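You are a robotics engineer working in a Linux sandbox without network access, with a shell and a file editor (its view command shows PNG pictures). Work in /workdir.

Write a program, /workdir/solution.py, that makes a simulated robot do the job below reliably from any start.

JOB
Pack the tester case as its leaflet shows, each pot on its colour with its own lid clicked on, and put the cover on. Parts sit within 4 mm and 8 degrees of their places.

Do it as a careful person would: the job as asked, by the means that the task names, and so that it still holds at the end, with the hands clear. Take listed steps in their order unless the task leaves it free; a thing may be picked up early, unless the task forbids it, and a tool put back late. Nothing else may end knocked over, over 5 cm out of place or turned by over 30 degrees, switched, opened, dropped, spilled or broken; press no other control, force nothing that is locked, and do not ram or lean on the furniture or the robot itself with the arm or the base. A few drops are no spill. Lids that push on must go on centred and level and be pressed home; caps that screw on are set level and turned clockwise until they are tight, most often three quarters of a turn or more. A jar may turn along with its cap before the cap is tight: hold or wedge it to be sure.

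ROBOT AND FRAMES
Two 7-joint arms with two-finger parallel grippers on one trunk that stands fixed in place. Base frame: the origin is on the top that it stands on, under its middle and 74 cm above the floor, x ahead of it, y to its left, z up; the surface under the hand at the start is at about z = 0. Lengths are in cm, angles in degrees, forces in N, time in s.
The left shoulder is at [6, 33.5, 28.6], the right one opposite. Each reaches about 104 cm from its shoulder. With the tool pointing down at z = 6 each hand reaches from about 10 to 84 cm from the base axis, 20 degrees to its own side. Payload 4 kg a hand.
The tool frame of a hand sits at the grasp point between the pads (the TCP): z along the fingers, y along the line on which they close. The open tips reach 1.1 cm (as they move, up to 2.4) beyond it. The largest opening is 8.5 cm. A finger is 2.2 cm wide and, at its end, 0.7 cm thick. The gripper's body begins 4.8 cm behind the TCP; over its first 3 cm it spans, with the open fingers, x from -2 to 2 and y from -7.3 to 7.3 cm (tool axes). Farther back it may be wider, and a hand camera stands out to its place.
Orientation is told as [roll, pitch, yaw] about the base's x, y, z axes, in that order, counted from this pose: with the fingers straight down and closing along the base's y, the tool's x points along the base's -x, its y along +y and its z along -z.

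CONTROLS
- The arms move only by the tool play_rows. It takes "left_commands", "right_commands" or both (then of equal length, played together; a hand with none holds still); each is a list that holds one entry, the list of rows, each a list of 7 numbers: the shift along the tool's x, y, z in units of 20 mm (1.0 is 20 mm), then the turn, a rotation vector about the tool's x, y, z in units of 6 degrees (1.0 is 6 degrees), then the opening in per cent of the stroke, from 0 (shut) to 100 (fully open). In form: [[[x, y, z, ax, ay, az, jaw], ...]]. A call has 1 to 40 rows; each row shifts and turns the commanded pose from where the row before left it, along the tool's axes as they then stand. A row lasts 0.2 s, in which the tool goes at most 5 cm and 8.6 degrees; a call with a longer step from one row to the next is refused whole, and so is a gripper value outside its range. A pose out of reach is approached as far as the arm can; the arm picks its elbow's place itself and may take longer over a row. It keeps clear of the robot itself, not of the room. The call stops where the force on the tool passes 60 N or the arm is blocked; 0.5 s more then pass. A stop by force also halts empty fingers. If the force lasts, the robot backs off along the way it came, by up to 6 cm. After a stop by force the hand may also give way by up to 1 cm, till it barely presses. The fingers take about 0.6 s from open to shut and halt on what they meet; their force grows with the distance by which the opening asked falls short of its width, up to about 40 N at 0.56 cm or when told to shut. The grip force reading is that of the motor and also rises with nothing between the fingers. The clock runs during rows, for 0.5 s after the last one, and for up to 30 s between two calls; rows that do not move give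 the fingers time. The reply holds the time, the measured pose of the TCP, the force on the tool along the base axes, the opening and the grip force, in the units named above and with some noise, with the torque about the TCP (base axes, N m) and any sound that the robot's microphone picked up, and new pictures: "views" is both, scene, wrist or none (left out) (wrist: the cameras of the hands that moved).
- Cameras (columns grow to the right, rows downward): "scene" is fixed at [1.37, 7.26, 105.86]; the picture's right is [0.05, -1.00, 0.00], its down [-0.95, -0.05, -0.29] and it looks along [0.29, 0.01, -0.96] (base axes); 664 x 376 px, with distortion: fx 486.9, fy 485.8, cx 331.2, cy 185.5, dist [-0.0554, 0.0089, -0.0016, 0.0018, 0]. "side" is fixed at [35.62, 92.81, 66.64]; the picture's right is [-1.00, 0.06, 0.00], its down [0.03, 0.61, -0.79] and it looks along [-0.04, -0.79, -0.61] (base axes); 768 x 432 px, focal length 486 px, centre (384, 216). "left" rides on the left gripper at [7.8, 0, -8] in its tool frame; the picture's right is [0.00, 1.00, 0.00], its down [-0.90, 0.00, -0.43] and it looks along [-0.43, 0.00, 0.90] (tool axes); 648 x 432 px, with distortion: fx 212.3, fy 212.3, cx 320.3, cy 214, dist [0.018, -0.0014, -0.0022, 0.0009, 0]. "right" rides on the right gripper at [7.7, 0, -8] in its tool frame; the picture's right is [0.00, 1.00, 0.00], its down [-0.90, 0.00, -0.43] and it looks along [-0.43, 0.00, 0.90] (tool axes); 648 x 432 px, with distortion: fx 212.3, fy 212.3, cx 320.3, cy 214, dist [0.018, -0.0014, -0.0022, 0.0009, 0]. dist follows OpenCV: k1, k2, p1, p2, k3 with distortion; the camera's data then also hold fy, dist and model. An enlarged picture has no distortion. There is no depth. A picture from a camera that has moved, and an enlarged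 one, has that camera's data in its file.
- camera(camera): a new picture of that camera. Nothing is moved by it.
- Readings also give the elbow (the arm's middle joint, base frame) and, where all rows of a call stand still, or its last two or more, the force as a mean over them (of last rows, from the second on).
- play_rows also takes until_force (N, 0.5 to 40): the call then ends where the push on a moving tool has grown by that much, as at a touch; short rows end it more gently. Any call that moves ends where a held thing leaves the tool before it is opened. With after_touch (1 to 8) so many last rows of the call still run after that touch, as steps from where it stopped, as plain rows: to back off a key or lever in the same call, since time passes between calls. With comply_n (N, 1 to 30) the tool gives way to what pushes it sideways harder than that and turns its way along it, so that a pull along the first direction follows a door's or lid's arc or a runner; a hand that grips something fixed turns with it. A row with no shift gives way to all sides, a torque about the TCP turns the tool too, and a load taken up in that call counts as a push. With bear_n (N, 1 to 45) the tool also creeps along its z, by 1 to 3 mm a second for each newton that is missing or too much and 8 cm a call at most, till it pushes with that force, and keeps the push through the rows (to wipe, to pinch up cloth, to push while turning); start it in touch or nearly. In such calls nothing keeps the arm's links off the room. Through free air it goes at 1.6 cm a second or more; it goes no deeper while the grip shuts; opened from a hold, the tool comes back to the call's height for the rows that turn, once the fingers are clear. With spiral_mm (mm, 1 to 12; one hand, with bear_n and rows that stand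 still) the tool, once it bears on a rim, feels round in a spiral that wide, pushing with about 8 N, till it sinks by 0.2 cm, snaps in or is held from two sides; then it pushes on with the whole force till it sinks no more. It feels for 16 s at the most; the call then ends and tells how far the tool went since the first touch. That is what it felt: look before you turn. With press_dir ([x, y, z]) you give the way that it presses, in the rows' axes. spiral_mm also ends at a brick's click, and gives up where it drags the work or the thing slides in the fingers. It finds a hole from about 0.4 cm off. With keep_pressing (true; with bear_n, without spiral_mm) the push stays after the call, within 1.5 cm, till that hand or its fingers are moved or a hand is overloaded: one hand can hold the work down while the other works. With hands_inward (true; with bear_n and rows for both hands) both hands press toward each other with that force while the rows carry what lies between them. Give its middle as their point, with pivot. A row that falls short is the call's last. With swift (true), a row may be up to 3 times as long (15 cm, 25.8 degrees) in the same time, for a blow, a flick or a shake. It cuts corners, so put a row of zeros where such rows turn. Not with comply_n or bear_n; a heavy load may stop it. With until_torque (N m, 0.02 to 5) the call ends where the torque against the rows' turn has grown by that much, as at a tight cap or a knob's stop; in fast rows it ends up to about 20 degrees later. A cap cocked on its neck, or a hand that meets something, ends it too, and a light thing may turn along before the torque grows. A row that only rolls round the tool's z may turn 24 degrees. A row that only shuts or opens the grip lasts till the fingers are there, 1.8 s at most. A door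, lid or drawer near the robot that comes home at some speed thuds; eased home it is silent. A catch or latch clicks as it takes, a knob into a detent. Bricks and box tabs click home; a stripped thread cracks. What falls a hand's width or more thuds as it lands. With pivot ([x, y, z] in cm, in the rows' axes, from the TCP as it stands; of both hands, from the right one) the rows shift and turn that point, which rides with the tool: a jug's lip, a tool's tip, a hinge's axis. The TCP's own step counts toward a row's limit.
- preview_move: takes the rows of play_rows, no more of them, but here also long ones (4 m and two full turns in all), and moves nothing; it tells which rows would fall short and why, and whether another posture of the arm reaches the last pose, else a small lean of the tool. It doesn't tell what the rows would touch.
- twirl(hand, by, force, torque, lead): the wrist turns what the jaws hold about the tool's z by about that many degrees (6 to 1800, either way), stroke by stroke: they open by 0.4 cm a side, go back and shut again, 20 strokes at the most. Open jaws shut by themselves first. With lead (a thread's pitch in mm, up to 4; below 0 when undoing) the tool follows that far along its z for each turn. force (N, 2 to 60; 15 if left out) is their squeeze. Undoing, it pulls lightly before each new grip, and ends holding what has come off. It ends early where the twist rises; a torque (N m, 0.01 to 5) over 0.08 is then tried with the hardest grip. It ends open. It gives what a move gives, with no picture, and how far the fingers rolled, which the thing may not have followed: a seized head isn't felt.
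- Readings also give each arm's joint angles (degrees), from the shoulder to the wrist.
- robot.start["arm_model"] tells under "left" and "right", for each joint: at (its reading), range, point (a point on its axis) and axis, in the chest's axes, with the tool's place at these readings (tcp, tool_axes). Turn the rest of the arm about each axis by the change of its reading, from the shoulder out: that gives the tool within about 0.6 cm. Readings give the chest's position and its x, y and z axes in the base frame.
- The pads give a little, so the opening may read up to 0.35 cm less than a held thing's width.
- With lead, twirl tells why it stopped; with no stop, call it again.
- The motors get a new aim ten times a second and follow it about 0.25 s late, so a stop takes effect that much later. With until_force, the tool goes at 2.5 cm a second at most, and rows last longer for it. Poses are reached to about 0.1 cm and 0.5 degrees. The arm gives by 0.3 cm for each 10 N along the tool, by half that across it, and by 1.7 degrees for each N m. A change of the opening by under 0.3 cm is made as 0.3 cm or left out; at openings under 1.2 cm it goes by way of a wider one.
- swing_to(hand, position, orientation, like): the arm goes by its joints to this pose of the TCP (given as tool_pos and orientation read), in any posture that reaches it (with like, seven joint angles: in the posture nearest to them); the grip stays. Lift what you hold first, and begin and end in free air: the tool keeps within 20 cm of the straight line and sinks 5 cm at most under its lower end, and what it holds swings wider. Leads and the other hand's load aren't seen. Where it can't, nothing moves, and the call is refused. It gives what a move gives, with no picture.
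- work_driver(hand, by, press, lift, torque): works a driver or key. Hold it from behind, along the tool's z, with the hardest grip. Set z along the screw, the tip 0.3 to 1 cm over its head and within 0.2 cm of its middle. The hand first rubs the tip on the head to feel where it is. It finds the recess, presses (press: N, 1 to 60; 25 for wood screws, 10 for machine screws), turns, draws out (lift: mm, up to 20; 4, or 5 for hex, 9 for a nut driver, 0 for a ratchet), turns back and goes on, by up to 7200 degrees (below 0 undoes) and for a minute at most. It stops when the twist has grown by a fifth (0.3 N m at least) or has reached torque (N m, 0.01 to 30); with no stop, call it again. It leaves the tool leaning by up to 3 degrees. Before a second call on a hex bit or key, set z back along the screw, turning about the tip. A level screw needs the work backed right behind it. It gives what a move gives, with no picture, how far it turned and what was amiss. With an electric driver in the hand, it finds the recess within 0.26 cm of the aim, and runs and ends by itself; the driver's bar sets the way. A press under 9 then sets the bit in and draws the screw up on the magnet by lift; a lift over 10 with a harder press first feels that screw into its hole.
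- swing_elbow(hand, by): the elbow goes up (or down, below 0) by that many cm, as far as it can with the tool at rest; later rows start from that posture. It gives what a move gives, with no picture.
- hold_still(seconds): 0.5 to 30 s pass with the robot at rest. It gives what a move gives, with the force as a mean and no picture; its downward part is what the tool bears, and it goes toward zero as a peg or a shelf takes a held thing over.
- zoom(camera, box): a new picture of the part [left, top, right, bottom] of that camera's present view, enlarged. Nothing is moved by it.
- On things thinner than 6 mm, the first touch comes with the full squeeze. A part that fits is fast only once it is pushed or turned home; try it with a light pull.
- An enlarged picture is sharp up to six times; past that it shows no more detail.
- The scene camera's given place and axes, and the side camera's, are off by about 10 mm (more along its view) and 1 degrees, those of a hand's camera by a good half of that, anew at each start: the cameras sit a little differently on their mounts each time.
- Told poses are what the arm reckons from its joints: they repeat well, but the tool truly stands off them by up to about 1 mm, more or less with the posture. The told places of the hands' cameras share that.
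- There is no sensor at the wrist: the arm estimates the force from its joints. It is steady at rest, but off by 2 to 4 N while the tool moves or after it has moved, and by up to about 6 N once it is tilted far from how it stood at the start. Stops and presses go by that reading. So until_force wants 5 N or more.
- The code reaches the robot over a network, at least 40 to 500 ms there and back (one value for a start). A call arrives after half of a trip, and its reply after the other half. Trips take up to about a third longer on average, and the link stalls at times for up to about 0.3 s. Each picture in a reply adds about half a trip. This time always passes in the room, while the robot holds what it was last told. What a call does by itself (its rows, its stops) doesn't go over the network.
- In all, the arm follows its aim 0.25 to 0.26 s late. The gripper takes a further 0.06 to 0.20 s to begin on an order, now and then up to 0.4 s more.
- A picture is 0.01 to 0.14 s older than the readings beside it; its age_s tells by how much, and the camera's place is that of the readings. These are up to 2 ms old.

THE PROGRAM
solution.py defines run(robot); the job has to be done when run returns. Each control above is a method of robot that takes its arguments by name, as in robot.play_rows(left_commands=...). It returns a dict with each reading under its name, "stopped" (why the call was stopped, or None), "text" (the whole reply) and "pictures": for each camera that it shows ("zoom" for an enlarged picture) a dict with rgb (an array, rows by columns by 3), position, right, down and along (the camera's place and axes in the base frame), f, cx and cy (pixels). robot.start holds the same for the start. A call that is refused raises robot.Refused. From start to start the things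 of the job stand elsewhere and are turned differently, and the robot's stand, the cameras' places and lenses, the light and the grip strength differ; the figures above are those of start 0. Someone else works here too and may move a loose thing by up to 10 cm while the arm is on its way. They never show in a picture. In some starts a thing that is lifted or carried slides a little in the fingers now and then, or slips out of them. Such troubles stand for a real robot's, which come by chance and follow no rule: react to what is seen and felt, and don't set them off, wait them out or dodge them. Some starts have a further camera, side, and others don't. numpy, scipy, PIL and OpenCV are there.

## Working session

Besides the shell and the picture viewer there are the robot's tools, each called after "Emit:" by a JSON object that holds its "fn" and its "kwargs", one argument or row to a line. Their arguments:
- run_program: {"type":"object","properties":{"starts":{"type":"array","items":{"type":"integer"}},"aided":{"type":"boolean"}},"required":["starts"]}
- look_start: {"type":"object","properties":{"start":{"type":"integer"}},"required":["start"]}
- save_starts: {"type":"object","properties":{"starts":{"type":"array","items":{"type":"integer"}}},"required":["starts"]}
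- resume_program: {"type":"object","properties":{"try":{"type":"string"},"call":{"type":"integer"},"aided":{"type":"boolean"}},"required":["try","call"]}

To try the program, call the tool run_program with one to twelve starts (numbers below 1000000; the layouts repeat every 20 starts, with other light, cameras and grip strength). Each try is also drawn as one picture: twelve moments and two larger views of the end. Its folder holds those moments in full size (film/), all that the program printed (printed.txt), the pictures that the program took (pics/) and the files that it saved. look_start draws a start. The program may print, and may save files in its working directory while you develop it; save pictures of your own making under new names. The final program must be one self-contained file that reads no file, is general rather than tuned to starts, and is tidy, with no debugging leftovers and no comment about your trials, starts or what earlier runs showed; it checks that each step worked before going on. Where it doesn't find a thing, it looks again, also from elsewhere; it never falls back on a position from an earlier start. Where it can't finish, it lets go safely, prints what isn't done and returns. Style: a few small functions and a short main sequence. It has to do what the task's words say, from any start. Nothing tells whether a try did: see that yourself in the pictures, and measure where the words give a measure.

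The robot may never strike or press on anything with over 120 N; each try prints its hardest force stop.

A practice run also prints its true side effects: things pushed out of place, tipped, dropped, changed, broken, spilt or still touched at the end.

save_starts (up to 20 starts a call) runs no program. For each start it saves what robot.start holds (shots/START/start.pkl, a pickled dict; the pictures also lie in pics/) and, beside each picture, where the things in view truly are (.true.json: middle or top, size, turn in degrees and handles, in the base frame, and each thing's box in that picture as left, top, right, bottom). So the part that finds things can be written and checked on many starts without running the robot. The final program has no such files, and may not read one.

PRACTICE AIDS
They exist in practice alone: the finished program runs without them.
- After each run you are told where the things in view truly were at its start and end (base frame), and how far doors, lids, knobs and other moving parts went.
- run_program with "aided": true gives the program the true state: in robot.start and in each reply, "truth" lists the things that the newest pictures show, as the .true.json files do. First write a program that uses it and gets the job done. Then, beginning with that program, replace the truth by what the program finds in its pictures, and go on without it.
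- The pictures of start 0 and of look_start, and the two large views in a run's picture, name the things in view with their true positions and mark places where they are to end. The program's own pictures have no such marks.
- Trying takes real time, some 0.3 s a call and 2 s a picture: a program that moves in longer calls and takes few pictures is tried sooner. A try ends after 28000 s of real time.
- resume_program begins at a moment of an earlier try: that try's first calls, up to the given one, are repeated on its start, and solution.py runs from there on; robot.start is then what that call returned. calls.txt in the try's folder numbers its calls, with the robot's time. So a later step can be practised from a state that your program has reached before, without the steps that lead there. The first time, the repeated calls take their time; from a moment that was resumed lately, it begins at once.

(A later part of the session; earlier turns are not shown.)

Emit:
{"fn": "run_program", "kwargs": {
  "starts": [1,4,5,6,8,11,15,18],
  "aided": true
}}

```text
start 1: the program ran to its end; ended at 120 s after 52 calls; force stops 0; side effects: none; picture: runs/009_start1/film.png
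truly, at the start (base frame, cm): red tester middle [25.3, -26.1, 2.9], turned 49.0 degrees; orange tester middle [9.9, -7.7, 2.0], turned -68.0 degrees; yellow tester middle [31.4, -24.1, 2.9], turned -21.0 degrees; green tester middle [21.9, -3.4, 2.9], turned 174.0 degrees; blue tester middle [36.4, -4.7, 2.9], turned 161.0 degrees; purple tester middle [12.7, 17.2, 2.0], turned 154.0 degrees; mini roller middle [48.2, 13.3, 3.4], turned -90.0 degrees; mini brush middle [45.7, 26.8, 1.5], turned -88.0 degrees; mini roller middle [48.2, 6.3, 3.4], turned -90.0 degrees; mini brush middle [50.7, 26.8, 1.5], turned -93.0 degrees; swatch book middle [50.6, 42.4, 1.6], turned 85.0 degrees; case cover middle [27.9, 50.0, 5.0], turned 47.0 degrees; red lid middle [38.3, -22.0, 1.5], turned -123.0 degrees; orange lid middle [36.0, -15.8, 1.5], turned 91.0 degrees; yellow lid middle [50.1, 0.8, 1.5], turned 26.0 degrees; green lid middle [43.2, -28.4, 1.2], turned 16.0 degrees
truly, at the end (base frame, cm): red tester middle [25.3, -26.1, 2.9], turned 49.0 degrees; orange tester middle [9.9, -7.7, 2.0], turned -68.0 degrees; yellow tester middle [31.4, -24.1, 2.9], turned -21.0 degrees; green tester middle [21.9, -3.4, 2.9], turned 174.0 degrees; blue tester middle [36.4, -4.7, 2.9], turned 161.0 degrees; purple tester middle [12.7, 17.2, 2.0], turned 154.0 degrees; mini roller middle [48.2, 13.3, 3.4], turned -90.0 degrees; mini brush middle [45.7, 26.8, 1.5], turned -88.0 degrees; mini roller middle [48.2, 6.3, 3.4], turned -90.0 degrees; mini brush middle [50.7, 26.8, 1.5], turned -93.0 degrees; swatch book middle [50.6, 42.4, 1.6], turned 85.0 degrees; case cover middle [27.9, 50.0, 5.0], turned 47.0 degrees; red lid middle [38.3, -22.0, 1.5], turned -123.0 degrees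; orange lid middle [36.0, -15.8, 1.5], turned 91.0 degrees; yellow lid middle [50.1, 0.8, 1.5], turned 26.0 degrees; green lid middle [43.2, -28.4, 1.2], turned 16.0 degrees
cal left [-0.57  0.16  0.84 -0.78  2.91 -4.96] [31.73 15.02  5.59] 0.58 2.32
cal right [-0.5  -0.25  0.36 -0.53 -0.    1.56] [31.74 15.25 -1.02] 0.28 0.99
board [37.47 14.68  1.35] 75.5

start 4: the program ran to its end; ended at 112 s after 44 calls; force stops 0; side effects: none; picture: runs/009_start4/film.png
truly, at the start (base frame, cm): red tester middle [25.2, -23.9, 2.9], turned 75.0 degrees; orange tester middle [14.2, 16.5, 2.0], turned 171.0 degrees; yellow tester middle [28.0, -10.3, 2.9], turned 120.0 degrees; green tester middle [15.7, -1.4, 2.0], turned 132.0 degrees; blue tester middle [32.7, -3.7, 2.9], turned -81.0 degrees; purple tester middle [17.0, -13.9, 1.8], turned -91.0 degrees; mini roller middle [37.2, 31.1, 3.4], turned 8.0 degrees; mini brush middle [45.7, 26.8, 1.5], turned -88.0 degrees; mini roller middle [47.8, 18.5, 3.4], turned -19.0 degrees; mini brush middle [50.3, 29.4, 1.5], turned 78.0 degrees; swatch book middle [47.2, 50.6, 1.6], turned 81.0 degrees; case cover middle [26.8, 52.5, 4.8], turned -6.0 degrees; red lid middle [46.8, -13.0, 1.5], turned -114.0 degrees; orange lid middle [49.6, -21.6, 1.5], turned -33.0 degrees; yellow lid middle [47.6, 4.0, 1.5], turned -41.0 degrees; green lid middle [42.3, -20.1, 1.5], turned -134.0 degrees
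truly, at the end (base frame, cm): red tester middle [25.2, -23.9, 2.9], turned 75.0 degrees; orange tester middle [14.2, 16.5, 2.0], turned 171.0 degrees; yellow tester middle [28.0, -10.3, 2.9], turned 120.0 degrees; green tester middle [15.7, -1.4, 2.0], turned 132.0 degrees; blue tester middle [32.7, -3.7, 2.9], turned -81.0 degrees; purple tester middle [17.0, -13.9, 1.8], turned -91.0 degrees; mini roller middle [37.2, 31.1, 3.4], turned 8.0 degrees; mini brush middle [45.7, 26.8, 1.5], turned -88.0 degrees; mini roller middle [47.8, 18.5, 3.4], turned -19.0 degrees; mini brush middle [50.3, 29.4, 1.5], turned 78.0 degrees; swatch book middle [47.2, 50.6, 1.6], turned 81.0 degrees; case cover middle [26.8, 52.5, 4.8], turned -6.0 degrees; red lid middle [46.8, -13.0, 1.5], turned -114.0 degrees; orange lid middle [49.6, -21.6, 1.5], turned -33.0 degrees; yellow lid middle [47.6, 4.0, 1.5], turned -41.0 degrees; green lid middle [42.3, -20.1, 1.5], turned -134.0 degrees
cal left [ 0.46 -0.1  -0.14 -0.62 -0.52  0.76] [31.66 15.22 -0.94] 0.16 0.44
cal right [-0.09  0.22  0.01 -0.39 -0.51  0.54] [31.67 15.36 -0.53] 0.34 1.27
board [36.88 15.42 -0.55] 72.7
mini roller [47.8 18.5  3.4] the arm has no posture for the way
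mini brush [45.7 26.8  1.5] the arm has no posture for the way
swatch book [47.2 50.6  1.6] the arm has no posture for the way
case cover [26.8 52.5  4.8] the arm has no posture for the way

start 5: the program ran to its end; ended at 14 s after 4 calls; force stops 0; side effects: none; picture: runs/009_start5/film.png
truly, at the start (base frame, cm): red tester middle [31.4, -17.2, 2.9], turned 32.0 degrees; orange tester middle [15.4, 10.8, 2.0], turned 0.0 degrees; yellow tester middle [31.3, -24.6, 2.9], turned 77.0 degrees; green tester middle [14.4, -14.5, 2.0], turned -27.0 degrees; blue tester middle [31.8, -4.1, 2.9], turned 94.0 degrees; purple tester middle [14.9, 3.1, 2.0], turned -129.0 degrees; mini roller middle [46.4, 16.8, 3.4], turned -136.0 degrees; mini brush middle [45.7, 26.8, 1.5], turned -88.0 degrees; mini roller middle [45.2, 2.8, 3.4], turned -90.0 degrees; mini brush middle [52.2, 4.0, 1.5], turned 83.0 degrees; swatch book middle [47.2, 54.0, 1.6], turned 86.0 degrees; case cover middle [28.2, 48.4, 5.0], turned -19.0 degrees; red lid middle [39.5, -28.1, 1.2], turned 163.0 degrees; orange lid middle [46.8, -25.2, 1.5], turned 15.0 degrees; yellow lid middle [50.9, -5.2, 1.5], turned 60.0 degrees; green lid middle [38.4, -21.0, 1.5], turned 143.0 degrees
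truly, at the end (base frame, cm): red tester middle [31.4, -17.2, 2.9], turned 32.0 degrees; orange tester middle [15.4, 10.8, 2.0], turned 0.0 degrees; yellow tester middle [31.3, -24.6, 2.9], turned 77.0 degrees; green tester middle [14.4, -14.5, 2.0], turned -27.0 degrees; blue tester middle [31.8, -4.1, 2.9], turned 94.0 degrees; purple tester middle [14.9, 3.1, 2.0], turned -129.0 degrees; mini roller middle [46.4, 16.8, 3.4], turned -136.0 degrees; mini brush middle [45.7, 26.8, 1.5], turned -88.0 degrees; mini roller middle [45.2, 2.8, 3.4], turned -90.0 degrees; mini brush middle [52.2, 4.0, 1.5], turned 83.0 degrees; swatch book middle [47.2, 54.0, 1.6], turned 86.0 degrees; case cover middle [28.2, 48.4, 5.0], turned -19.0 degrees; red lid middle [39.5, -28.1, 1.2], turned 163.0 degrees; orange lid middle [46.8, -25.2, 1.5], turned 15.0 degrees; yellow lid middle [50.9, -5.2, 1.5], turned 60.0 degrees; green lid middle [38.4, -21.0, 1.5], turned 143.0 degrees
DOWN, abs(yaws - 180) / 200))
    ~~~~~~~~~~~^^^^^^^^^^^^^^^^^^^^^^^^^^^^^^^^^^^^^^^^^^^^^^^^^^^^^^^^^^^^^^^^^^^^^^^^^^^^^^^^^^^^^^^^^^^^^^^^^^^^^
  File "solution.py", line 604, in travel
    raise Trouble('the arm has no posture for the way')
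<run_path>.Trouble: the arm has no posture for the way

start 6: the program ran to its end; ended at 116 s after 43 calls; force stops 0; side effects: none; picture: runs/009_start6/film.png
truly, at the start (base frame, cm): red tester middle [24.9, -31.3, 1.8], turned 3.0 degrees; orange tester middle [13.2, -11.3, 2.0], turned 143.0 degrees; yellow tester middle [27.2, -18.5, 2.9], turned -130.0 degrees; green tester middle [19.1, -3.1, 2.5], turned 96.0 degrees; blue tester middle [33.9, -2.8, 2.9], turned 157.0 degrees; purple tester middle [19.1, -18.7, 2.4], turned -172.0 degrees; mini roller middle [45.7, 10.1, 3.4], turned -100.0 degrees; mini brush middle [47.0, 32.0, 1.5], turned -94.0 degrees; mini roller middle [51.4, 5.7, 3.4], turned -125.0 degrees; mini brush middle [50.7, 26.8, 1.5], turned -93.0 degrees; swatch book middle [48.1, 51.4, 1.6], turned 118.0 degrees; case cover middle [31.7, 44.3, 5.0], turned -90.0 degrees; red lid middle [33.1, -25.9, 1.5], turned -54.0 degrees; orange lid middle [49.2, -9.6, 1.5], turned 7.0 degrees; yellow lid middle [48.7, -3.7, 1.5], turned -90.0 degrees; green lid middle [36.6, -10.0, 1.5], turned -145.0 degrees
truly, at the end (base frame, cm): red tester middle [24.9, -31.3, 1.8], turned 3.0 degrees; orange tester middle [13.2, -11.3, 2.0], turned 143.0 degrees; yellow tester middle [27.2, -18.5, 2.9], turned -130.0 degrees; green tester middle [19.1, -3.1, 2.5], turned 96.0 degrees; blue tester middle [33.9, -2.8, 2.9], turned 157.0 degrees; purple tester middle [19.1, -18.7, 2.4], turned -172.0 degrees; mini roller middle [45.7, 10.1, 3.4], turned -100.0 degrees; mini brush middle [47.0, 32.0, 1.5], turned -94.0 degrees; mini roller middle [51.4, 5.7, 3.4], turned -125.0 degrees; mini brush middle [50.7, 26.8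, 1.5], turned -93.0 degrees; swatch book middle [48.1, 51.4, 1.6], turned 118.0 degrees; case cover middle [31.7, 44.3, 5.0], turned -90.0 degrees; red lid middle [33.1, -25.9, 1.5], turned -54.0 degrees; orange lid middle [49.2, -9.6, 1.5], turned 7.0 degrees; yellow lid middle [48.7, -3.7, 1.5], turned -90.0 degrees; green lid middle [36.6, -10.0, 1.5], turned -145.0 degrees
cal left [ 0.16 -0.31  0.71 -0.7  -0.26  0.76] [31.68 15.11 -0.7 ] 0.55 2.75
cal right [-0.57 -0.75  0.44 -0.45  0.14  0.48] [31.85 15.23 -0.01] 0.24 0.78
board [37.06 16.33 -0.16] 79.1
mini roller [51.4  5.7  3.4] there is no free way
mini brush [47.  32.   1.5] there is no free way
case cover [31.7 44.3  5. ] there is no free way
swatch book [48.1 51.4  1.6] there is no free way

start 8: the program ran to its end; ended at 130 s after 45 calls; force stops 0; side effects: none; picture: runs/009_start8/film.png
truly, at the start (base frame, cm): red tester middle [32.7, -16.7, 2.9], turned -72.0 degrees; orange tester middle [16.2, 12.0, 2.0], turned 156.0 degrees; yellow tester middle [27.1, -13.8, 2.9], turned -6.0 degrees; green tester middle [9.0, -4.7, 2.0], turned 45.0 degrees; blue tester middle [34.4, -9.2, 2.9], turned 148.0 degrees; purple tester middle [13.7, -20.5, 2.0], turned -22.0 degrees; mini roller middle [49.9, 9.0, 3.4], turned -157.0 degrees; mini brush middle [45.7, 21.8, 1.5], turned -88.0 degrees; mini roller middle [50.5, 15.6, 3.4], turned 41.0 degrees; mini brush middle [50.8, 25.7, 1.5], turned 88.0 degrees; swatch book middle [45.1, 42.1, 1.6], turned 84.0 degrees; case cover middle [31.7, 39.3, 5.0], turned -90.0 degrees; red lid middle [50.7, -30.7, 1.5], turned 44.0 degrees; orange lid middle [33.8, -33.6, 1.1], turned 52.0 degrees; yellow lid middle [46.4,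 -4.6, 1.5], turned -1.0 degrees; green lid middle [42.5, -20.2, 1.5], turned -145.0 degrees
truly, at the end (base frame, cm): red tester middle [32.7, -16.7, 2.9], turned -72.0 degrees; orange tester middle [16.2, 12.0, 2.0], turned 156.0 degrees; yellow tester middle [27.1, -13.8, 2.9], turned -6.0 degrees; green tester middle [9.0, -4.7, 2.0], turned 45.0 degrees; blue tester middle [34.4, -9.2, 2.9], turned 148.0 degrees; purple tester middle [13.7, -20.5, 2.0], turned -22.0 degrees; mini roller middle [49.9, 9.0, 3.4], turned -157.0 degrees; mini brush middle [45.7, 21.8, 1.5], turned -88.0 degrees; mini roller middle [50.5, 15.6, 3.4], turned 41.0 degrees; mini brush middle [50.8, 25.7, 1.5], turned 88.0 degrees; swatch book middle [45.1, 42.1, 1.6], turned 84.0 degrees; case cover middle [31.7, 39.3, 5.0], turned -90.0 degrees; red lid middle [50.7, -30.7, 1.5], turned 44.0 degrees; orange lid middle [33.8, -33.6, 1.1], turned 52.0 degrees; yellow lid middle [46.4, -4.6, 1.5], turned -1.0 degrees; green lid middle [42.5, -20.2, 1.5], turned -145.0 degrees
cal left [ 0.56 -0.42  0.96 -0.74 -0.65  0.03] [31.63 10.29 -1.01] 0.26 0.92
cal right [ 0.11  0.07  0.76 -0.04  0.66 -1.37] [31.76 10.33  1.43] 0.21 0.68
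board [36.62 10.26  0.31] 84.2

start 11: the program ran to its end; ended at 116 s after 45 calls; force stops 0; side effects: none; picture: runs/009_start11/film.png
truly, at the start (base frame, cm): red tester middle [16.1, -30.5, 2.9], turned 6.0 degrees; orange tester middle [16.1, -10.2, 2.9], turned 78.0 degrees; yellow tester middle [27.3, -21.0, 2.9], turned 125.0 degrees; green tester middle [18.5, -17.4, 2.9], turned 178.0 degrees; blue tester middle [27.7, -8.7, 2.9], turned -81.0 degrees; purple tester middle [0.4, -11.1, 2.0], turned -37.0 degrees; mini roller middle [44.7, 12.5, 3.4], turned 127.0 degrees; mini brush middle [40.7, 21.8, 1.5], turned -88.0 degrees; mini roller middle [41.2, 3.7, 3.4], turned 149.0 degrees; mini brush middle [45.7, 21.8, 1.5], turned -93.0 degrees; swatch book middle [44.1, 39.4, 1.6], turned -75.0 degrees; case cover middle [26.7, 39.3, 5.0], turned -90.0 degrees; red lid middle [44.3, -17.2, 1.5], turned 126.0 degrees; orange lid middle [36.8, -24.4, 1.5], turned 45.0 degrees; yellow lid middle [45.2, -6.0, 1.5], turned -61.0 degrees; green lid middle [32.7, -31.7, 1.5], turned -21.0 degrees
truly, at the end (base frame, cm): red tester middle [16.1, -30.5, 2.9], turned 6.0 degrees; orange tester middle [16.1, -10.2, 2.9], turned 78.0 degrees; yellow tester middle [27.3, -21.0, 2.9], turned 125.0 degrees; green tester middle [18.5, -17.4, 2.9], turned 178.0 degrees; blue tester middle [27.7, -8.7, 2.9], turned -81.0 degrees; purple tester middle [0.4, -11.1, 2.0], turned -37.0 degrees; mini roller middle [44.7, 12.5, 3.4], turned 127.0 degrees; mini brush middle [40.7, 21.8, 1.5], turned -88.0 degrees; mini roller middle [41.2, 3.7, 3.4], turned 149.0 degrees; mini brush middle [45.7, 21.8, 1.5], turned -93.0 degrees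; swatch book middle [44.1, 39.4, 1.6], turned -75.0 degrees; case cover middle [26.7, 39.3, 5.0], turned -90.0 degrees; red lid middle [44.3, -17.2, 1.5], turned 126.0 degrees; orange lid middle [36.8, -24.4, 1.5], turned 45.0 degrees; yellow lid middle [45.2, -6.0, 1.5], turned -61.0 degrees; green lid middle [32.7, -31.7, 1.5], turned -21.0 degrees
cal left [ 0.45  0.08  0.55 -0.89 -0.93  0.73] [26.82 10.08 -1.03] 0.37 1.21
cal right [ 0.06 -0.58  0.05 -1.16 -0.36 -0.32] [26.74 10.29  0.18] 0.21 0.64
board [32.07 10.17  0.53] 76.8

start 15: the program ran to its end; ended at 133 s after 46 calls; force stops 0; side effects: none; picture: runs/009_start15/film.png
truly, at the start (base frame, cm): red tester middle [30.7, -45.5, 2.9], turned -5.0 degrees; orange tester middle [6.0, -10.5, 2.0], turned -33.0 degrees; yellow tester middle [30.6, -38.1, 2.9], turned 81.0 degrees; green tester middle [22.3, -40.3, 2.9], turned 133.0 degrees; blue tester middle [35.7, -26.1, 2.9], turned -72.0 degrees; purple tester middle [5.3, -23.1, 2.0], turned 148.0 degrees; mini roller middle [51.6, -7.4, 3.4], turned -143.0 degrees; mini brush middle [45.7, 6.8, 1.5], turned -88.0 degrees; mini roller middle [49.1, -18.7, 3.4], turned -94.0 degrees; mini brush middle [50.7, 6.8, 1.5], turned -93.0 degrees; swatch book middle [48.2, 25.3, 1.6], turned -93.0 degrees; case cover middle [27.2, 33.1, 4.8], turned 106.0 degrees; red lid middle [38.2, -45.6, 1.5], turned 179.0 degrees; orange lid middle [47.8, -43.1, 1.5], turned 53.0 degrees; yellow lid middle [51.0, -24.1, 1.5], turned -3.0 degrees; green lid middle [42.7, -35.0, 1.5], turned 140.0 degrees
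truly, at the end (base frame, cm): red tester middle [30.7, -45.5, 2.9], turned -5.0 degrees; orange tester middle [6.0, -10.5, 2.0], turned -33.0 degrees; yellow tester middle [30.6, -38.1, 2.9], turned 81.0 degrees; green tester middle [22.3, -40.3, 2.9], turned 133.0 degrees; blue tester middle [35.7, -26.1, 2.9], turned -72.0 degrees; purple tester middle [5.3, -23.1, 2.0], turned 148.0 degrees; mini roller middle [51.6, -7.4, 3.4], turned -143.0 degrees; mini brush middle [45.7, 6.8, 1.5], turned -88.0 degrees; mini roller middle [49.1, -18.7, 3.4], turned -94.0 degrees; mini brush middle [50.7, 6.8, 1.5], turned -93.0 degrees; swatch book middle [48.2, 25.3, 1.6], turned -93.0 degrees; case cover middle [27.2, 33.1, 4.8], turned 106.0 degrees; red lid middle [38.2, -45.6, 1.5], turned 179.0 degrees; orange lid middle [47.8, -43.1, 1.5], turned 53.0 degrees; yellow lid middle [51.0, -24.1, 1.5], turned -3.0 degrees; green lid middle [42.7, -35.0, 1.5], turned 140.0 degrees
cal left [-0.37  0.23  0.02 -0.63  0.53 -0.51] [31.69 -4.68  0.49] 0.18 0.39
cal right [-0.02 -0.24  1.12 -0.9  -0.72  0.75] [31.73 -4.68 -0.88] 0.57 2.91
board [36.59 -4.7   0.55] 80.7
purple tester [  5.3 -23.1   2. ] there is no free way

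start 18: the program ran to its end; ended at 132 s after 52 calls; force stops 0; side effects: none; picture: runs/009_start18/film.png
truly, at the start (base frame, cm): red tester middle [18.7, -41.6, 2.9], turned -117.0 degrees; orange tester middle [-2.7, -21.9, 2.0], turned 150.0 degrees; yellow tester middle [27.4, -28.4, 2.9], turned 78.0 degrees; green tester middle [-1.1, -11.1, 2.0], turned 25.0 degrees; blue tester middle [29.0, -20.2, 2.9], turned -160.0 degrees; purple tester middle [8.3, -9.9, 2.0], turned -76.0 degrees; mini roller middle [45.1, 0.7, 3.4], turned -125.0 degrees; mini brush middle [41.3, 15.6, 1.5], turned 94.0 degrees; mini roller middle [34.6, 16.7, 3.4], turned -64.0 degrees; mini brush middle [46.5, 16.4, 1.5], turned 96.0 degrees; swatch book middle [43.3, 38.0, 1.6], turned -78.0 degrees; case cover middle [26.9, 35.9, 5.0], turned -92.0 degrees; red lid middle [37.0, -31.4, 1.5], turned 119.0 degrees; orange lid middle [43.7, -34.7, 1.5], turned -90.0 degrees; yellow lid middle [42.8, -15.3, 1.5], turned 60.0 degrees; green lid middle [38.1, -42.0, 1.5], turned -137.0 degrees
truly, at the end (base frame, cm): red tester middle [18.7, -41.6, 2.9], turned -117.0 degrees; orange tester middle [-2.7, -21.9, 2.0], turned 150.0 degrees; yellow tester middle [27.4, -28.4, 2.9], turned 78.0 degrees; green tester middle [-1.1, -11.1, 2.0], turned 25.0 degrees; blue tester middle [29.0, -20.2, 2.9], turned -160.0 degrees; purple tester middle [8.3, -9.9, 2.0], turned -76.0 degrees; mini roller middle [45.1, 0.7, 3.4], turned -125.0 degrees; mini brush middle [41.3, 15.6, 1.5], turned 94.0 degrees; mini roller middle [34.6, 16.7, 3.4], turned -64.0 degrees; mini brush middle [46.5, 16.4, 1.5], turned 96.0 degrees; swatch book middle [43.3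, 38.0, 1.6], turned -78.0 degrees; case cover middle [26.9, 35.9, 5.0], turned -92.0 degrees; red lid middle [37.0, -31.4, 1.5], turned 119.0 degrees; orange lid middle [43.7, -34.7, 1.5], turned -90.0 degrees; yellow lid middle [42.8, -15.3, 1.5], turned 60.0 degrees; green lid middle [38.1, -42.0, 1.5], turned -137.0 degrees
cal left [-0.06 -0.12 -0.85 -0.08 -0.77  0.62] [26.86  0.27 -0.68] 0.55 3.78
cal right [-0.46 -0.52  1.21 -0.99  2.28 -5.86] [26.76  0.42  6.07] 0.47 2.04
board [32.    0.46 -0.37] 81.1
```

```bash
cd /workdir; grep -v view runs/009_start5/log.txt | head -5 | cut -c1-220; echo; grep -v view runs/009_start4/log.txt | tail -8 | cut -c1-220; echo;  grep -v view runs/009_start6/log.txt | tail -4 | cut -c1-220; echo; grep -h swing runs/009_*/log.txt | cut -c1-220 | sed 's/F .*gap//' | head -30
```

```text
  [1] 6.9 play_ l n=30  [31.05, 12.01, 35.18] [0.3, -0.1, 179.9] q [20, 3, -20, 96, 1, 82, -40] F [0.8, 0.0, 1.5] gap 8.53   
case True [31.21 15.59 -0.25 -0.17 -1.46  0.44]
  [3] 8.9 play_ r n=6  [42.51, -31.89, 28.46] [-0.2, 0.1, 22.7] q [-124, -41, -80, 99, -40, 90, -110] F [0.2, -0.9, -0.4] gap 8.53   
  [4] 13.6 swing r n=0  [37.13, -32.81, 43.0] [3.7, -24.3, 23.5] q [-39, -14, -14, 100, -24, 80, -129] F [0.3, -0.2, 0.3] gap 8.53 stopped (right hand): the arm was blocked (forearm on something outside); the commanded p
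Traceback (most recent call last):

  [37] 97.3 play_ r n=8  [32.66, -20.6, 29.51] [-0.2, -0.1, -161.2] q [54, -1, 29, 110, 0, 71, -6] F [0.2, -0.3, 1.2] gap 8.51   
  [38] 100.0 swing r n=0  [32.68, -20.61, 29.54] [-0.1, -0.1, -161.1] q [54, -1, 29, 110, 1, 71, -6] F [0.6, 0.1, 1.0] gap 8.51   [ 14.  -0. -10. 109.  -0.  71.  -6.]
  [39] 101.3 play_ r n=3  [32.68, -20.61, 29.54] [-0.1, -0.1, -161.1] q [54, -1, 29, 110, 1, 71, -6] F [0.6, 0.0, 0.9] gap 8.51   
  [40] 103.9 swing r n=0  [32.68, -20.61, 29.54] [-0.1, -0.1, -161.1] q [54, -1, 29, 110, 0, 71, -6] F [0.6, 0.0, 1.2] gap 8.51   [ 14.  -0. -10. 109.  -0.  71.  -6.]
  [41] 105.2 play_ r n=3  [32.68, -20.61, 29.54] [-0.1, -0.1, -161.1] q [54, -1, 29, 110, 1, 71, -6] F [0.5, 0.1, 1.0] gap 8.51   
  [42] 107.8 swing r n=0  [32.68, -20.61, 29.54] [-0.1, -0.1, -161.1] q [54, -1, 29, 110, 1, 71, -6] F [0.7, 0.2, 1.0] gap 8.51   [ 14.  -0. -10. 109.  -0.  71.  -6.]
  [43] 109.0 play_ r n=3  [32.68, -20.61, 29.54] [-0.1, -0.1, -161.1] q [54, -1, 29, 110, 1, 71, -6] F [0.8, 0.0, 1.1] gap 8.51   
  [44] 111.6 swing r n=0  [32.68, -20.61, 29.54] [-0.1, -0.1, -161.1] q [54, -1, 29, 110, 1, 71, -6] F [0.5, 0.1, 0.9] gap 8.51   [ 14.  -0. -10. 109.  -0.  71.  -6.]

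  [36] 99.8 play_ r n=30  [19.14, -17.66, 15.45] [-0.2, -20.0, -88.1] q [82, 14, 22, 130, 6, 55, 28] F [1.2, 0.3, 0.8] gap 8.51   
  [38] 105.9 play_ r n=24  [23.74, -17.67, 15.46] [-0.1, 0.1, 166.6] q [76, 4, 38, 137, -4, 40, -48] F [0.1, 2.8, -2.1] gap 8.51   
  [40] 111.4 play_ r n=21  [49.69, -13.09, 14.04] [-0.2, -0.2, -82.8] q [34, 33, 15, 94, -10, 54, 82] F [-0.3, 2.2, -0.1] gap 8.51   
  [42] 115.1 play_ r n=12  [19.06, -6.59, 15.09] [0.0, -0.1, -90.4] q [73, 12, 11, 127, -3, 41, 30] F [1.3, 0.6, 0.0] gap 8.51   

  [4] 14.8 swing r n=0  [36.06, -24.45, 37.36] [0.2, 0.2, 140.8] q [42, -1, 26, 95, 1, 86, -55]  8.53   [  6.   0. -10.  94.   0.  86. -55.]
  [6] 18.4 swing r n=0  [35.28, -26.17, 37.67] [-0.1, -0.1, 156.6] q [11, -2, -1, 96, 0, 86, -36]  8.53   [  2.  -2. -10.  95.  -0.  86. -35.]
  [33] 81.7 swing r n=0  [35.19, -27.13, 17.12] [-5.6, -2.7, -132.4] q [25, 14, 20, 120, -9, 53, 48]  8.53   [ 25.  14.  20. 120.  -9.  53.  48.]
  [41] 100.9 swing r n=0  [26.69, -15.63, 28.63] [0.0, -0.2, -142.2] q [35, -3, -4, 114, 0, 70, -2]  8.53   [ 29.  -3. -10. 113.  -1.  70.  -1.]
  [17] 50.1 swing l n=0  [29.56, 49.04, 31.45] [0.0, 0.0, 179.9] q [-10, -4, 24, 108, 1, 75, 33]  8.51   [-13.  -3.  20. 108.   1.  75.  33.]
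  [40] 122.5 swing l n=0  [37.92, 38.74, 24.37] [-0.2, -0.1, 141.5] q [10, 6, 22, 113, -2, 61, 52]  8.51   [  8.   6.  20. 112.  -2.  62.  52.]
  [18] 54.0 swing l n=0  [30.78, 54.13, 31.5] [0.1, -0.1, 179.8] q [-12, 3, 30, 103, -1, 75, 43]  8.52   [-22.   3.  20. 102.  -1.  75.  42.]
  [39] 105.9 swing r n=0  [-1.25, -17.72, 14.87] [-4.5, -11.7, -36.8] q [104, 7, -14, 136, 3, 49, 22]  8.52   [107.   7. -10. 137.   3.  49.  23.]
  [24] 67.8 swing r n=0  [35.42, -7.37, 26.01] [0.1, 0.1, -154.2] q [55, 14, 18, 100, -4, 67, -10]  8.51   [ 57.  14.  20. 100.  -5.  67.  -9.]
  [38] 100.0 swing r n=0  [32.68, -20.61, 29.54] [-0.1, -0.1, -161.1] q [54, -1, 29, 110, 1, 71, -6]  8.51   [ 14.  -0. -10. 109.  -0.  71.  -6.]
  [40] 103.9 swing r n=0  [32.68, -20.61, 29.54] [-0.1, -0.1, -161.1] q [54, -1, 29, 110, 0, 71, -6]  8.51   [ 14.  -0. -10. 109.  -0.  71.  -6.]
  [42] 107.8 swing r n=0  [32.68, -20.61, 29.54] [-0.1, -0.1, -161.1] q [54, -1, 29, 110, 1, 71, -6]  8.51   [ 14.  -0. -10. 109.  -0.  71.  -6.]
  [44] 111.6 swing r n=0  [32.68, -20.61, 29.54] [-0.1, -0.1, -161.1] q [54, -1, 29, 110, 1, 71, -6]  8.51   [ 14.  -0. -10. 109.  -0.  71.  -6.]
  [4] 13.6 swing r n=0  [37.13, -32.81, 43.0] [3.7, -24.3, 23.5] q [-39, -14, -14, 100, -24, 80, -129]  8.53 stopped (right hand): the arm was blocked (forearm on something outside); the commanded p
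  [4] 16.1 swing r n=0  [35.4, -27.05, 37.21] [-0.2, -0.4, 164.4] q [0, -1, -10, 96, -1, 86, -26]  8.51   [  1.  -1. -10.  96.  -0.  86. -26.]
  [31] 86.1 swing r n=0  [19.14, -16.97, 24.9] [0.1, -19.9, 179.8] q [70, 2, 38, 120, -12, 76, -27]  8.51   [ 82.   2.  50. 121. -12.  76. -27.]
  [22] 69.3 swing r n=0  [32.62, 9.46, 24.63] [-0.1, 0.3, -41.9] q [68, 29, 16, 80, -8, 72, 87]  8.52   [ 70.  29.  20.  80. -10.  72.  89.]
```

```bash
cd /workdir && cat build.sh && wc -l src/* && cat src/a_geometry.py src/b_models.py
```

```text
#!/bin/bash
cd /workdir; cat src/[a-w]_*.py > core.py; cat core.py src/dev.py "$@" > solution.py; python -m py_compile solution.py
   76 src/a_geometry.py
  181 src/b_models.py
  134 src/c_vision.py
  118 src/d_arm.py
   36 src/dev.py
  172 src/e_bench.py
   43 src/x_collect.py
  760 total
"""Packs the tester case in the order of its leaflet and puts the cover on.

Every thing is a small painted 3-D model that is fitted to the pictures of the hand cameras.
Lengths are in cm and angles in degrees; poses are 4 x 4 matrices, singly or in stacks.
"""
import itertools

import cv2
import numpy as np
from numpy.linalg import inv, norm
from scipy.optimize import least_squares
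from scipy.spatial import ConvexHull
from scipy.spatial.transform import Rotation

RANDOM = np.random.default_rng(0)


class Trouble(Exception):
    """A step did not work."""


# ---------------------------------------------------------------- poses

def frame(shift=(0, 0, 0), turn=(0, 0, 0)):
    """The pose with this shift and rotation vector."""
    shift, turn = np.broadcast_arrays(np.asarray(shift, float), np.radians(turn))
    pose = np.zeros(shift.shape[:-1] + (4, 4))
    pose[..., :3, :3] = Rotation.from_rotvec(turn.reshape(-1, 3)).as_matrix().reshape(turn.shape + (3,))
    pose[..., :3, 3], pose[..., 3, 3] = shift, 1
    return pose


def from_axes(axes, position):
    return np.vstack([np.column_stack([*axes, position]), [0, 0, 0, 1]])


def turn_of(pose):
    return np.degrees(Rotation.from_matrix(pose[..., :3, :3]).as_rotvec())


def about(axis, angles):
    return frame(turn=np.multiply.outer(angles, np.eye(3)['xyz'.index(axis)]))


def products(first, second):
    """Every pose of one stack times every pose of another."""
    return (first.reshape(-1, 1, 4, 4) @ second.reshape(1, -1, 4, 4)).reshape(-1, 4, 4)


def nudge(pose, change):
    """The pose shifted, and turned on the spot, in the axes of the base."""
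    moved = frame(turn=change[..., 3:]) @ pose
    moved[..., :3, 3] = pose[..., :3, 3] + change[..., :3]
    return moved


def raised(pose, height):
    return frame([0, 0, height]) @ pose


def carry(pose, points):
    return points @ pose[..., :3, :3].swapaxes(-1, -2) + pose[..., None, :3, 3]


def tilt(pose):
    return np.degrees(np.arccos(np.clip(pose[..., 2, 2], -1, 1)))


def line(start, end, step=4.8, turn=8.3):
    """Poses after start that lead straight to end."""
    change = np.r_[end[:3, 3] - start[:3, 3], turn_of(end @ inv(start))]
    count = int(max(norm(change[:3]) / step, norm(change[3:]) / turn)) + 1
    return nudge(start, np.outer(np.arange(1, count + 1) / count, change))


DOWN = about('y', 180)


# ---------------------------------------------------------------- models

COLOURS = ('red', 'orange', 'yellow', 'green', 'blue', 'purple')
PAINTS = {  # ranges of hue, saturation and brightness after white balance
    'red': ((-14, 13), (.3, 2), (.1, 2)), 'orange': ((13, 35), (.6, 2), (.2, 2)),
    'yellow': ((37, 64), (.55, 2), (.2, 2)), 'green': ((72, 145), (.2, 2), (.1, 2)),
    'teal': ((152, 198), (.3, 2), (.1, 2)), 'blue': ((203, 248), (.25, 2), (.1, 2)),
    'purple': ((252, 325), (.2, 2), (.1, 2)), 'wood': ((24, 44), (.34, .66), (.25, 2)),
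    'cream': ((28, 64), (.1, .38), (.3, 2)), 'white': ((-200, 200), (-1, .3), (.35, 2)),
    'foam': ((-200, 200), (-1, .35), (-1, .45)), 'pale': ((-200, 200), (-1, .32), (-1, 2))}
WOOD_RGB = np.array([185, 148, 100])
BOARD_TOP, FLOOR, FOAM_TOP = .9, 1.9, 3.3
WELLS = [(x, y) for x in (6.8, 1.4) for y in (8.2, 2.8, -2.6)]
ROLLER_WELLS = [(6.8, -8.3), (1.4, -8.3)]
SLOTS = [(-3.8, 0, 1.65, 6.15, 2.5), (-7.8, 5.5, .95, 4.9, 2.85), (-7.8, -5.5, .95, 4.9, 2.85)]


def box(x, y, z):
    return np.array(list(itertools.product(x, y, z)), float)


def cylinder(radius, z, at=(0, 0)):
    rim = complex(*at) + radius * np.exp(2j * np.pi * np.arange(16) / 16)
    return np.array([(p.real, p.imag, height) for p in rim for height in z])


def planes(corners):
    return np.unique(ConvexHull(corners).equations.round(4), axis=0)


def loft(profile, core=(0, 0), at=(0, 0)):
    """A skin round a core rectangle, from rows of radius, height and the paint that follows."""
    rim = np.exp(2j * np.pi * (np.arange(40) + .5) / 40)
    corner = np.sign(rim.real) * core[0] + 1j * np.sign(rim.imag) * core[1]
    rings = np.array([complex(*at) + radius * rim + corner * (radius > 0) for radius, *_ in profile])
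    heights = np.array([[row[1]] * len(rim) for row in profile])
    return np.stack([rings.real, rings.imag, heights], -1), [row[2] for row in profile[:-1]]


def block(half, z, radius, top, side, at=(0, 0)):
    """The skin of a box with rounded edges."""
    bend = [(max(radius * np.sin(a), .001), radius * (1 - np.cos(a))) for a in np.radians([0, 30, 60, 90])]
    profile = [(0, z[0], side)] + [(r, z[0] + dz, side) for r, dz in bend]
    profile += [(r, z[1] - dz, top) for r, dz in bend[::-1]] + [(0, z[1])]
    return loft(profile, np.subtract(half, radius), at)


def patch(half, z, paint, at=(0, 0)):
    """The skin of a flat painted rectangle."""
    return loft([(.02, z, 'margin'), (.01, z, paint), (0, z)], half, at)


class Shape:
    """Painted faces with sample dots, the edges between the faces, and convex solids."""

    def __init__(self, skins, solids, key=None, clear=False):
        self.key, self.clear = key, clear
        self.corners, self.solids = np.vstack(solids), [planes(solid) for solid in solids]
        self.radius = norm(self.corners, axis=1).max()
        quads, paints, sides = [], [], []
        for rings, band_paints in skins:
            ahead = np.roll(rings, -1, 1)
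            number = len(paints) + np.arange(rings[1:, :, 0].size).reshape(len(rings) - 1, -1)
            quads.append(np.stack([rings[:-1], ahead[:-1], ahead[1:], rings[1:]], 2).reshape(-1, 4, 3))
            paints += list(np.repeat(band_paints, rings.shape[1]))
            sides += [(face, other, 1) for face, other in zip(number[1:].flat, number[:-1].flat)]
            sides += [(face, other, 3) for face, other in zip(number.flat, np.roll(number, 1, 1).flat)]
        quads, paints = np.concatenate(quads), np.array(paints)
        normals = np.cross(quads[:, 2] - quads[:, 0], quads[:, 3] - quads[:, 1]) / 2
        areas = norm(normals, axis=1) + 1e-12
        self.normals, self.middles = normals / areas[:, None], quads.mean(1)
        self.sample_edges(quads, paints, np.array(sides))
        self.sample_faces(quads, paints, areas)

    def sample_edges(self, quads, paints, sides):
        starts = quads[sides[:, 0], 0]
        runs = quads[sides[:, 0], sides[:, 2]] - starts
        ends = np.cumsum(norm(runs, axis=1))
        marks = np.arange(0, ends[-1], .1 + self.radius / 40)
        edge = np.searchsorted(ends, marks, 'right')
        self.tangents = runs[edge] / norm(runs[edge], axis=1)[:, None]
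        self.edges = starts[edge] + runs[edge] - self.tangents * (ends[edge] - marks)[:, None]
        self.between = sides[edge, :2]
        self.border = np.not_equal(*paints[self.between].T)

    def sample_faces(self, quads, paints, areas, count=160):
        share = np.array([areas[paints == paint].sum() ** -.5 * (paint in PAINTS) for paint in paints]) * areas
        ends = np.cumsum(share + 1e-12)
        face = np.searchsorted(ends, (np.arange(count) + .5) / count * ends[-1])
        u, v = RANDOM.random((2, count, 1))
        a, b, c, d = quads[face].swapaxes(0, 1)
        self.dots = (1 - v) * (a + u * (b - a)) + v * (d + u * (c - d))
        self.dot_normals, self.dot_paints = self.normals[face], paints[face]
        self.dot_ranges = np.array([PAINTS[paint] for paint in paints[face]]) if share.any() else None

    def outline(self, eye):
        """Which edge samples show as a contour or a change of paint from this place."""
        facing = (((eye - self.middles) * self.normals).sum(1) > 0)[self.between]
        return (facing.sum(1) == 1) | (facing.all(1) & self.border)


def case_shape():
    skins = [block((9.95, 11.75), (BOARD_TOP, FLOOR), .05, 'base', 'base'),
             block((9.5, 11.3), (FLOOR, FOAM_TOP), .01, 'foam', 'shade')]
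    for at, radius, paint in zip(WELLS + ROLLER_WELLS, [1.85] * 6 + [1.55] * 2, COLOURS + ('base',) * 2):
        skins.append(loft([(radius + .1, FOAM_TOP, 'rim'), (radius, FOAM_TOP, 'shade'), (radius, FLOOR, 'base'),
                           (1.2, FLOOR, paint), (0, FLOOR)], at=at))
    solids = [box((-9.95, 9.95), (-11.75, 11.75), (BOARD_TOP, FLOOR)), box((-9.5, 9.5), (-11.3, 11.3), (FLOOR, FOAM_TOP))]
    for (x, y, wide, long, gap), side in itertools.product(SLOTS, (1, -1)):
        solids.append(box((x - wide - .3, x + wide + .3), (y + side * gap, y + side * (long + .3)), (FOAM_TOP, 3.9)))
    return Shape(skins, solids, 'blue')


def pot_shape(colour):
    profile = [(0, -2, 'white'), (1.65, -2, 'white'), (1.8, -1.85, 'white'), (1.8, -1.7, colour), (1.8, 1, 'white'),
               (1.8, 1.2, 'white'), (1.6, 1.25, 'white'), (1.47, 2, 'white'), (1.04, 2, colour), (0, 2)]
    return Shape([loft(profile)], [cylinder(1.8, (-2, 1.2)), cylinder(1.55, (1.2, 2))], colour)


def lid_shape(colour):
    profile = [(0, -.6), (1.8, -.6), (1.9, -.5), (1.9, .5), (1.8, .6), (0, .6)]
    return Shape([loft([row + (colour,) for row in profile])], [cylinder(1.9, (-.6, .6))], colour)


def roller_shape():
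    profile = [(0, -2.5, 'hole'), (.3, -2.5, 'yellow'), (.6, -2.5, 'cream'), (1.34, -2.5, 'cream'), (1.5, -2.3, 'cream'),
               (1.5, 2.3, 'cream'), (1.34, 2.5, 'cream'), (.6, 2.5, 'yellow'), (.3, 2.5, 'hole'), (0, 2.5)]
    return Shape([loft(profile)], [cylinder(1.5, (-2.5, 2.5))], 'cream')


def swatch_shape():
    skins = [block((6, 1.5), (-.7, .7), .1, 'card', 'card'), patch((1, 1.3), .7, 'white', (4.8, 0))]
    skins += [patch((.68, 1.15), .7, colour, (2.9 - 1.5 * k, 0)) for k, colour in enumerate(COLOURS)]
    return Shape(skins, [box((-6, 6), (-1.5, 1.5), (-.7, .7))], 'green')


def brush_shape():
    skins = [block((2.8, .7), (-.6, .6), .5, 'teal', 'teal', (-1.95, 0)),
             block((.85, .8), (-.6, .6), .15, 'steel', 'steel', (1.7, 0)),
             block((1.1, .72), (-.5, .5), .2, 'wood', 'wood', (3.65, 0))]
    return Shape(skins, [box((-4.75, 4.75), (-.8, .8), (-.6, .6))], 'teal')


def cover_shape():
    skins = [block((11.75, 9.95), (-4.1, 2.1), .01, 'glass', 'glass'), block((4, .8), (2.1, 4.1), .3, 'wood', 'wood'),
             loft([(5, 2.1, 'pale'), (2, 2.1)], (4, .8))]
    solids = [box((-11.75, 11.75), (-9.95, 9.95), (-4.1, 2.1)), box((-4, 4), (-.8, .8), (2.1, 4.1))]
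    return Shape(skins, solids, 'wood', clear=True)


def board_shape():
    skins = [block((16, 42), (0, BOARD_TOP), .01, 'top', 'shade'), loft([(4, 0, 'pale'), (.5, 0)], (16, 42)),
             loft([(3, BOARD_TOP, 'wood'), (.01, BOARD_TOP)], (13, 39))]
    return Shape(skins, [box((-16, 16), (-42, 42), (-1, BOARD_TOP))])


class Thing:
    """A shape, where it is believed to be, and where in the case it belongs."""

    def __init__(self, name, shape, pose=None):
        self.name, self.shape, self.pose = name, shape, pose

    def corners(self):
        return carry(self.pose, self.shape.corners)

    def distance(self, points):
        """How far the points are from the thing; below 0 inside it."""
        local = carry(inv(self.pose), points)
        return np.min([(local @ solid[:, :3].T + solid[:, 3]).max(-1) for solid in self.shape.solids], 0)

    def hides(self, eye, points, margin):
        """Which points the thing, grown by a margin, hides from the eye."""
        local, hidden = carry(inv(self.pose), np.vstack([eye, points])), False
        for solid in self.shape.solids:
            heights = local @ solid[:, :3].T + solid[:, 3] - margin
            fall = heights[0] - heights[1:] + 1e-9
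            crossing = heights[0] / fall
            hidden |= np.where(fall > 0, crossing, 0).max(1) < np.where(fall < 0, crossing, 1).min(1).clip(max=1)
        return hidden
```

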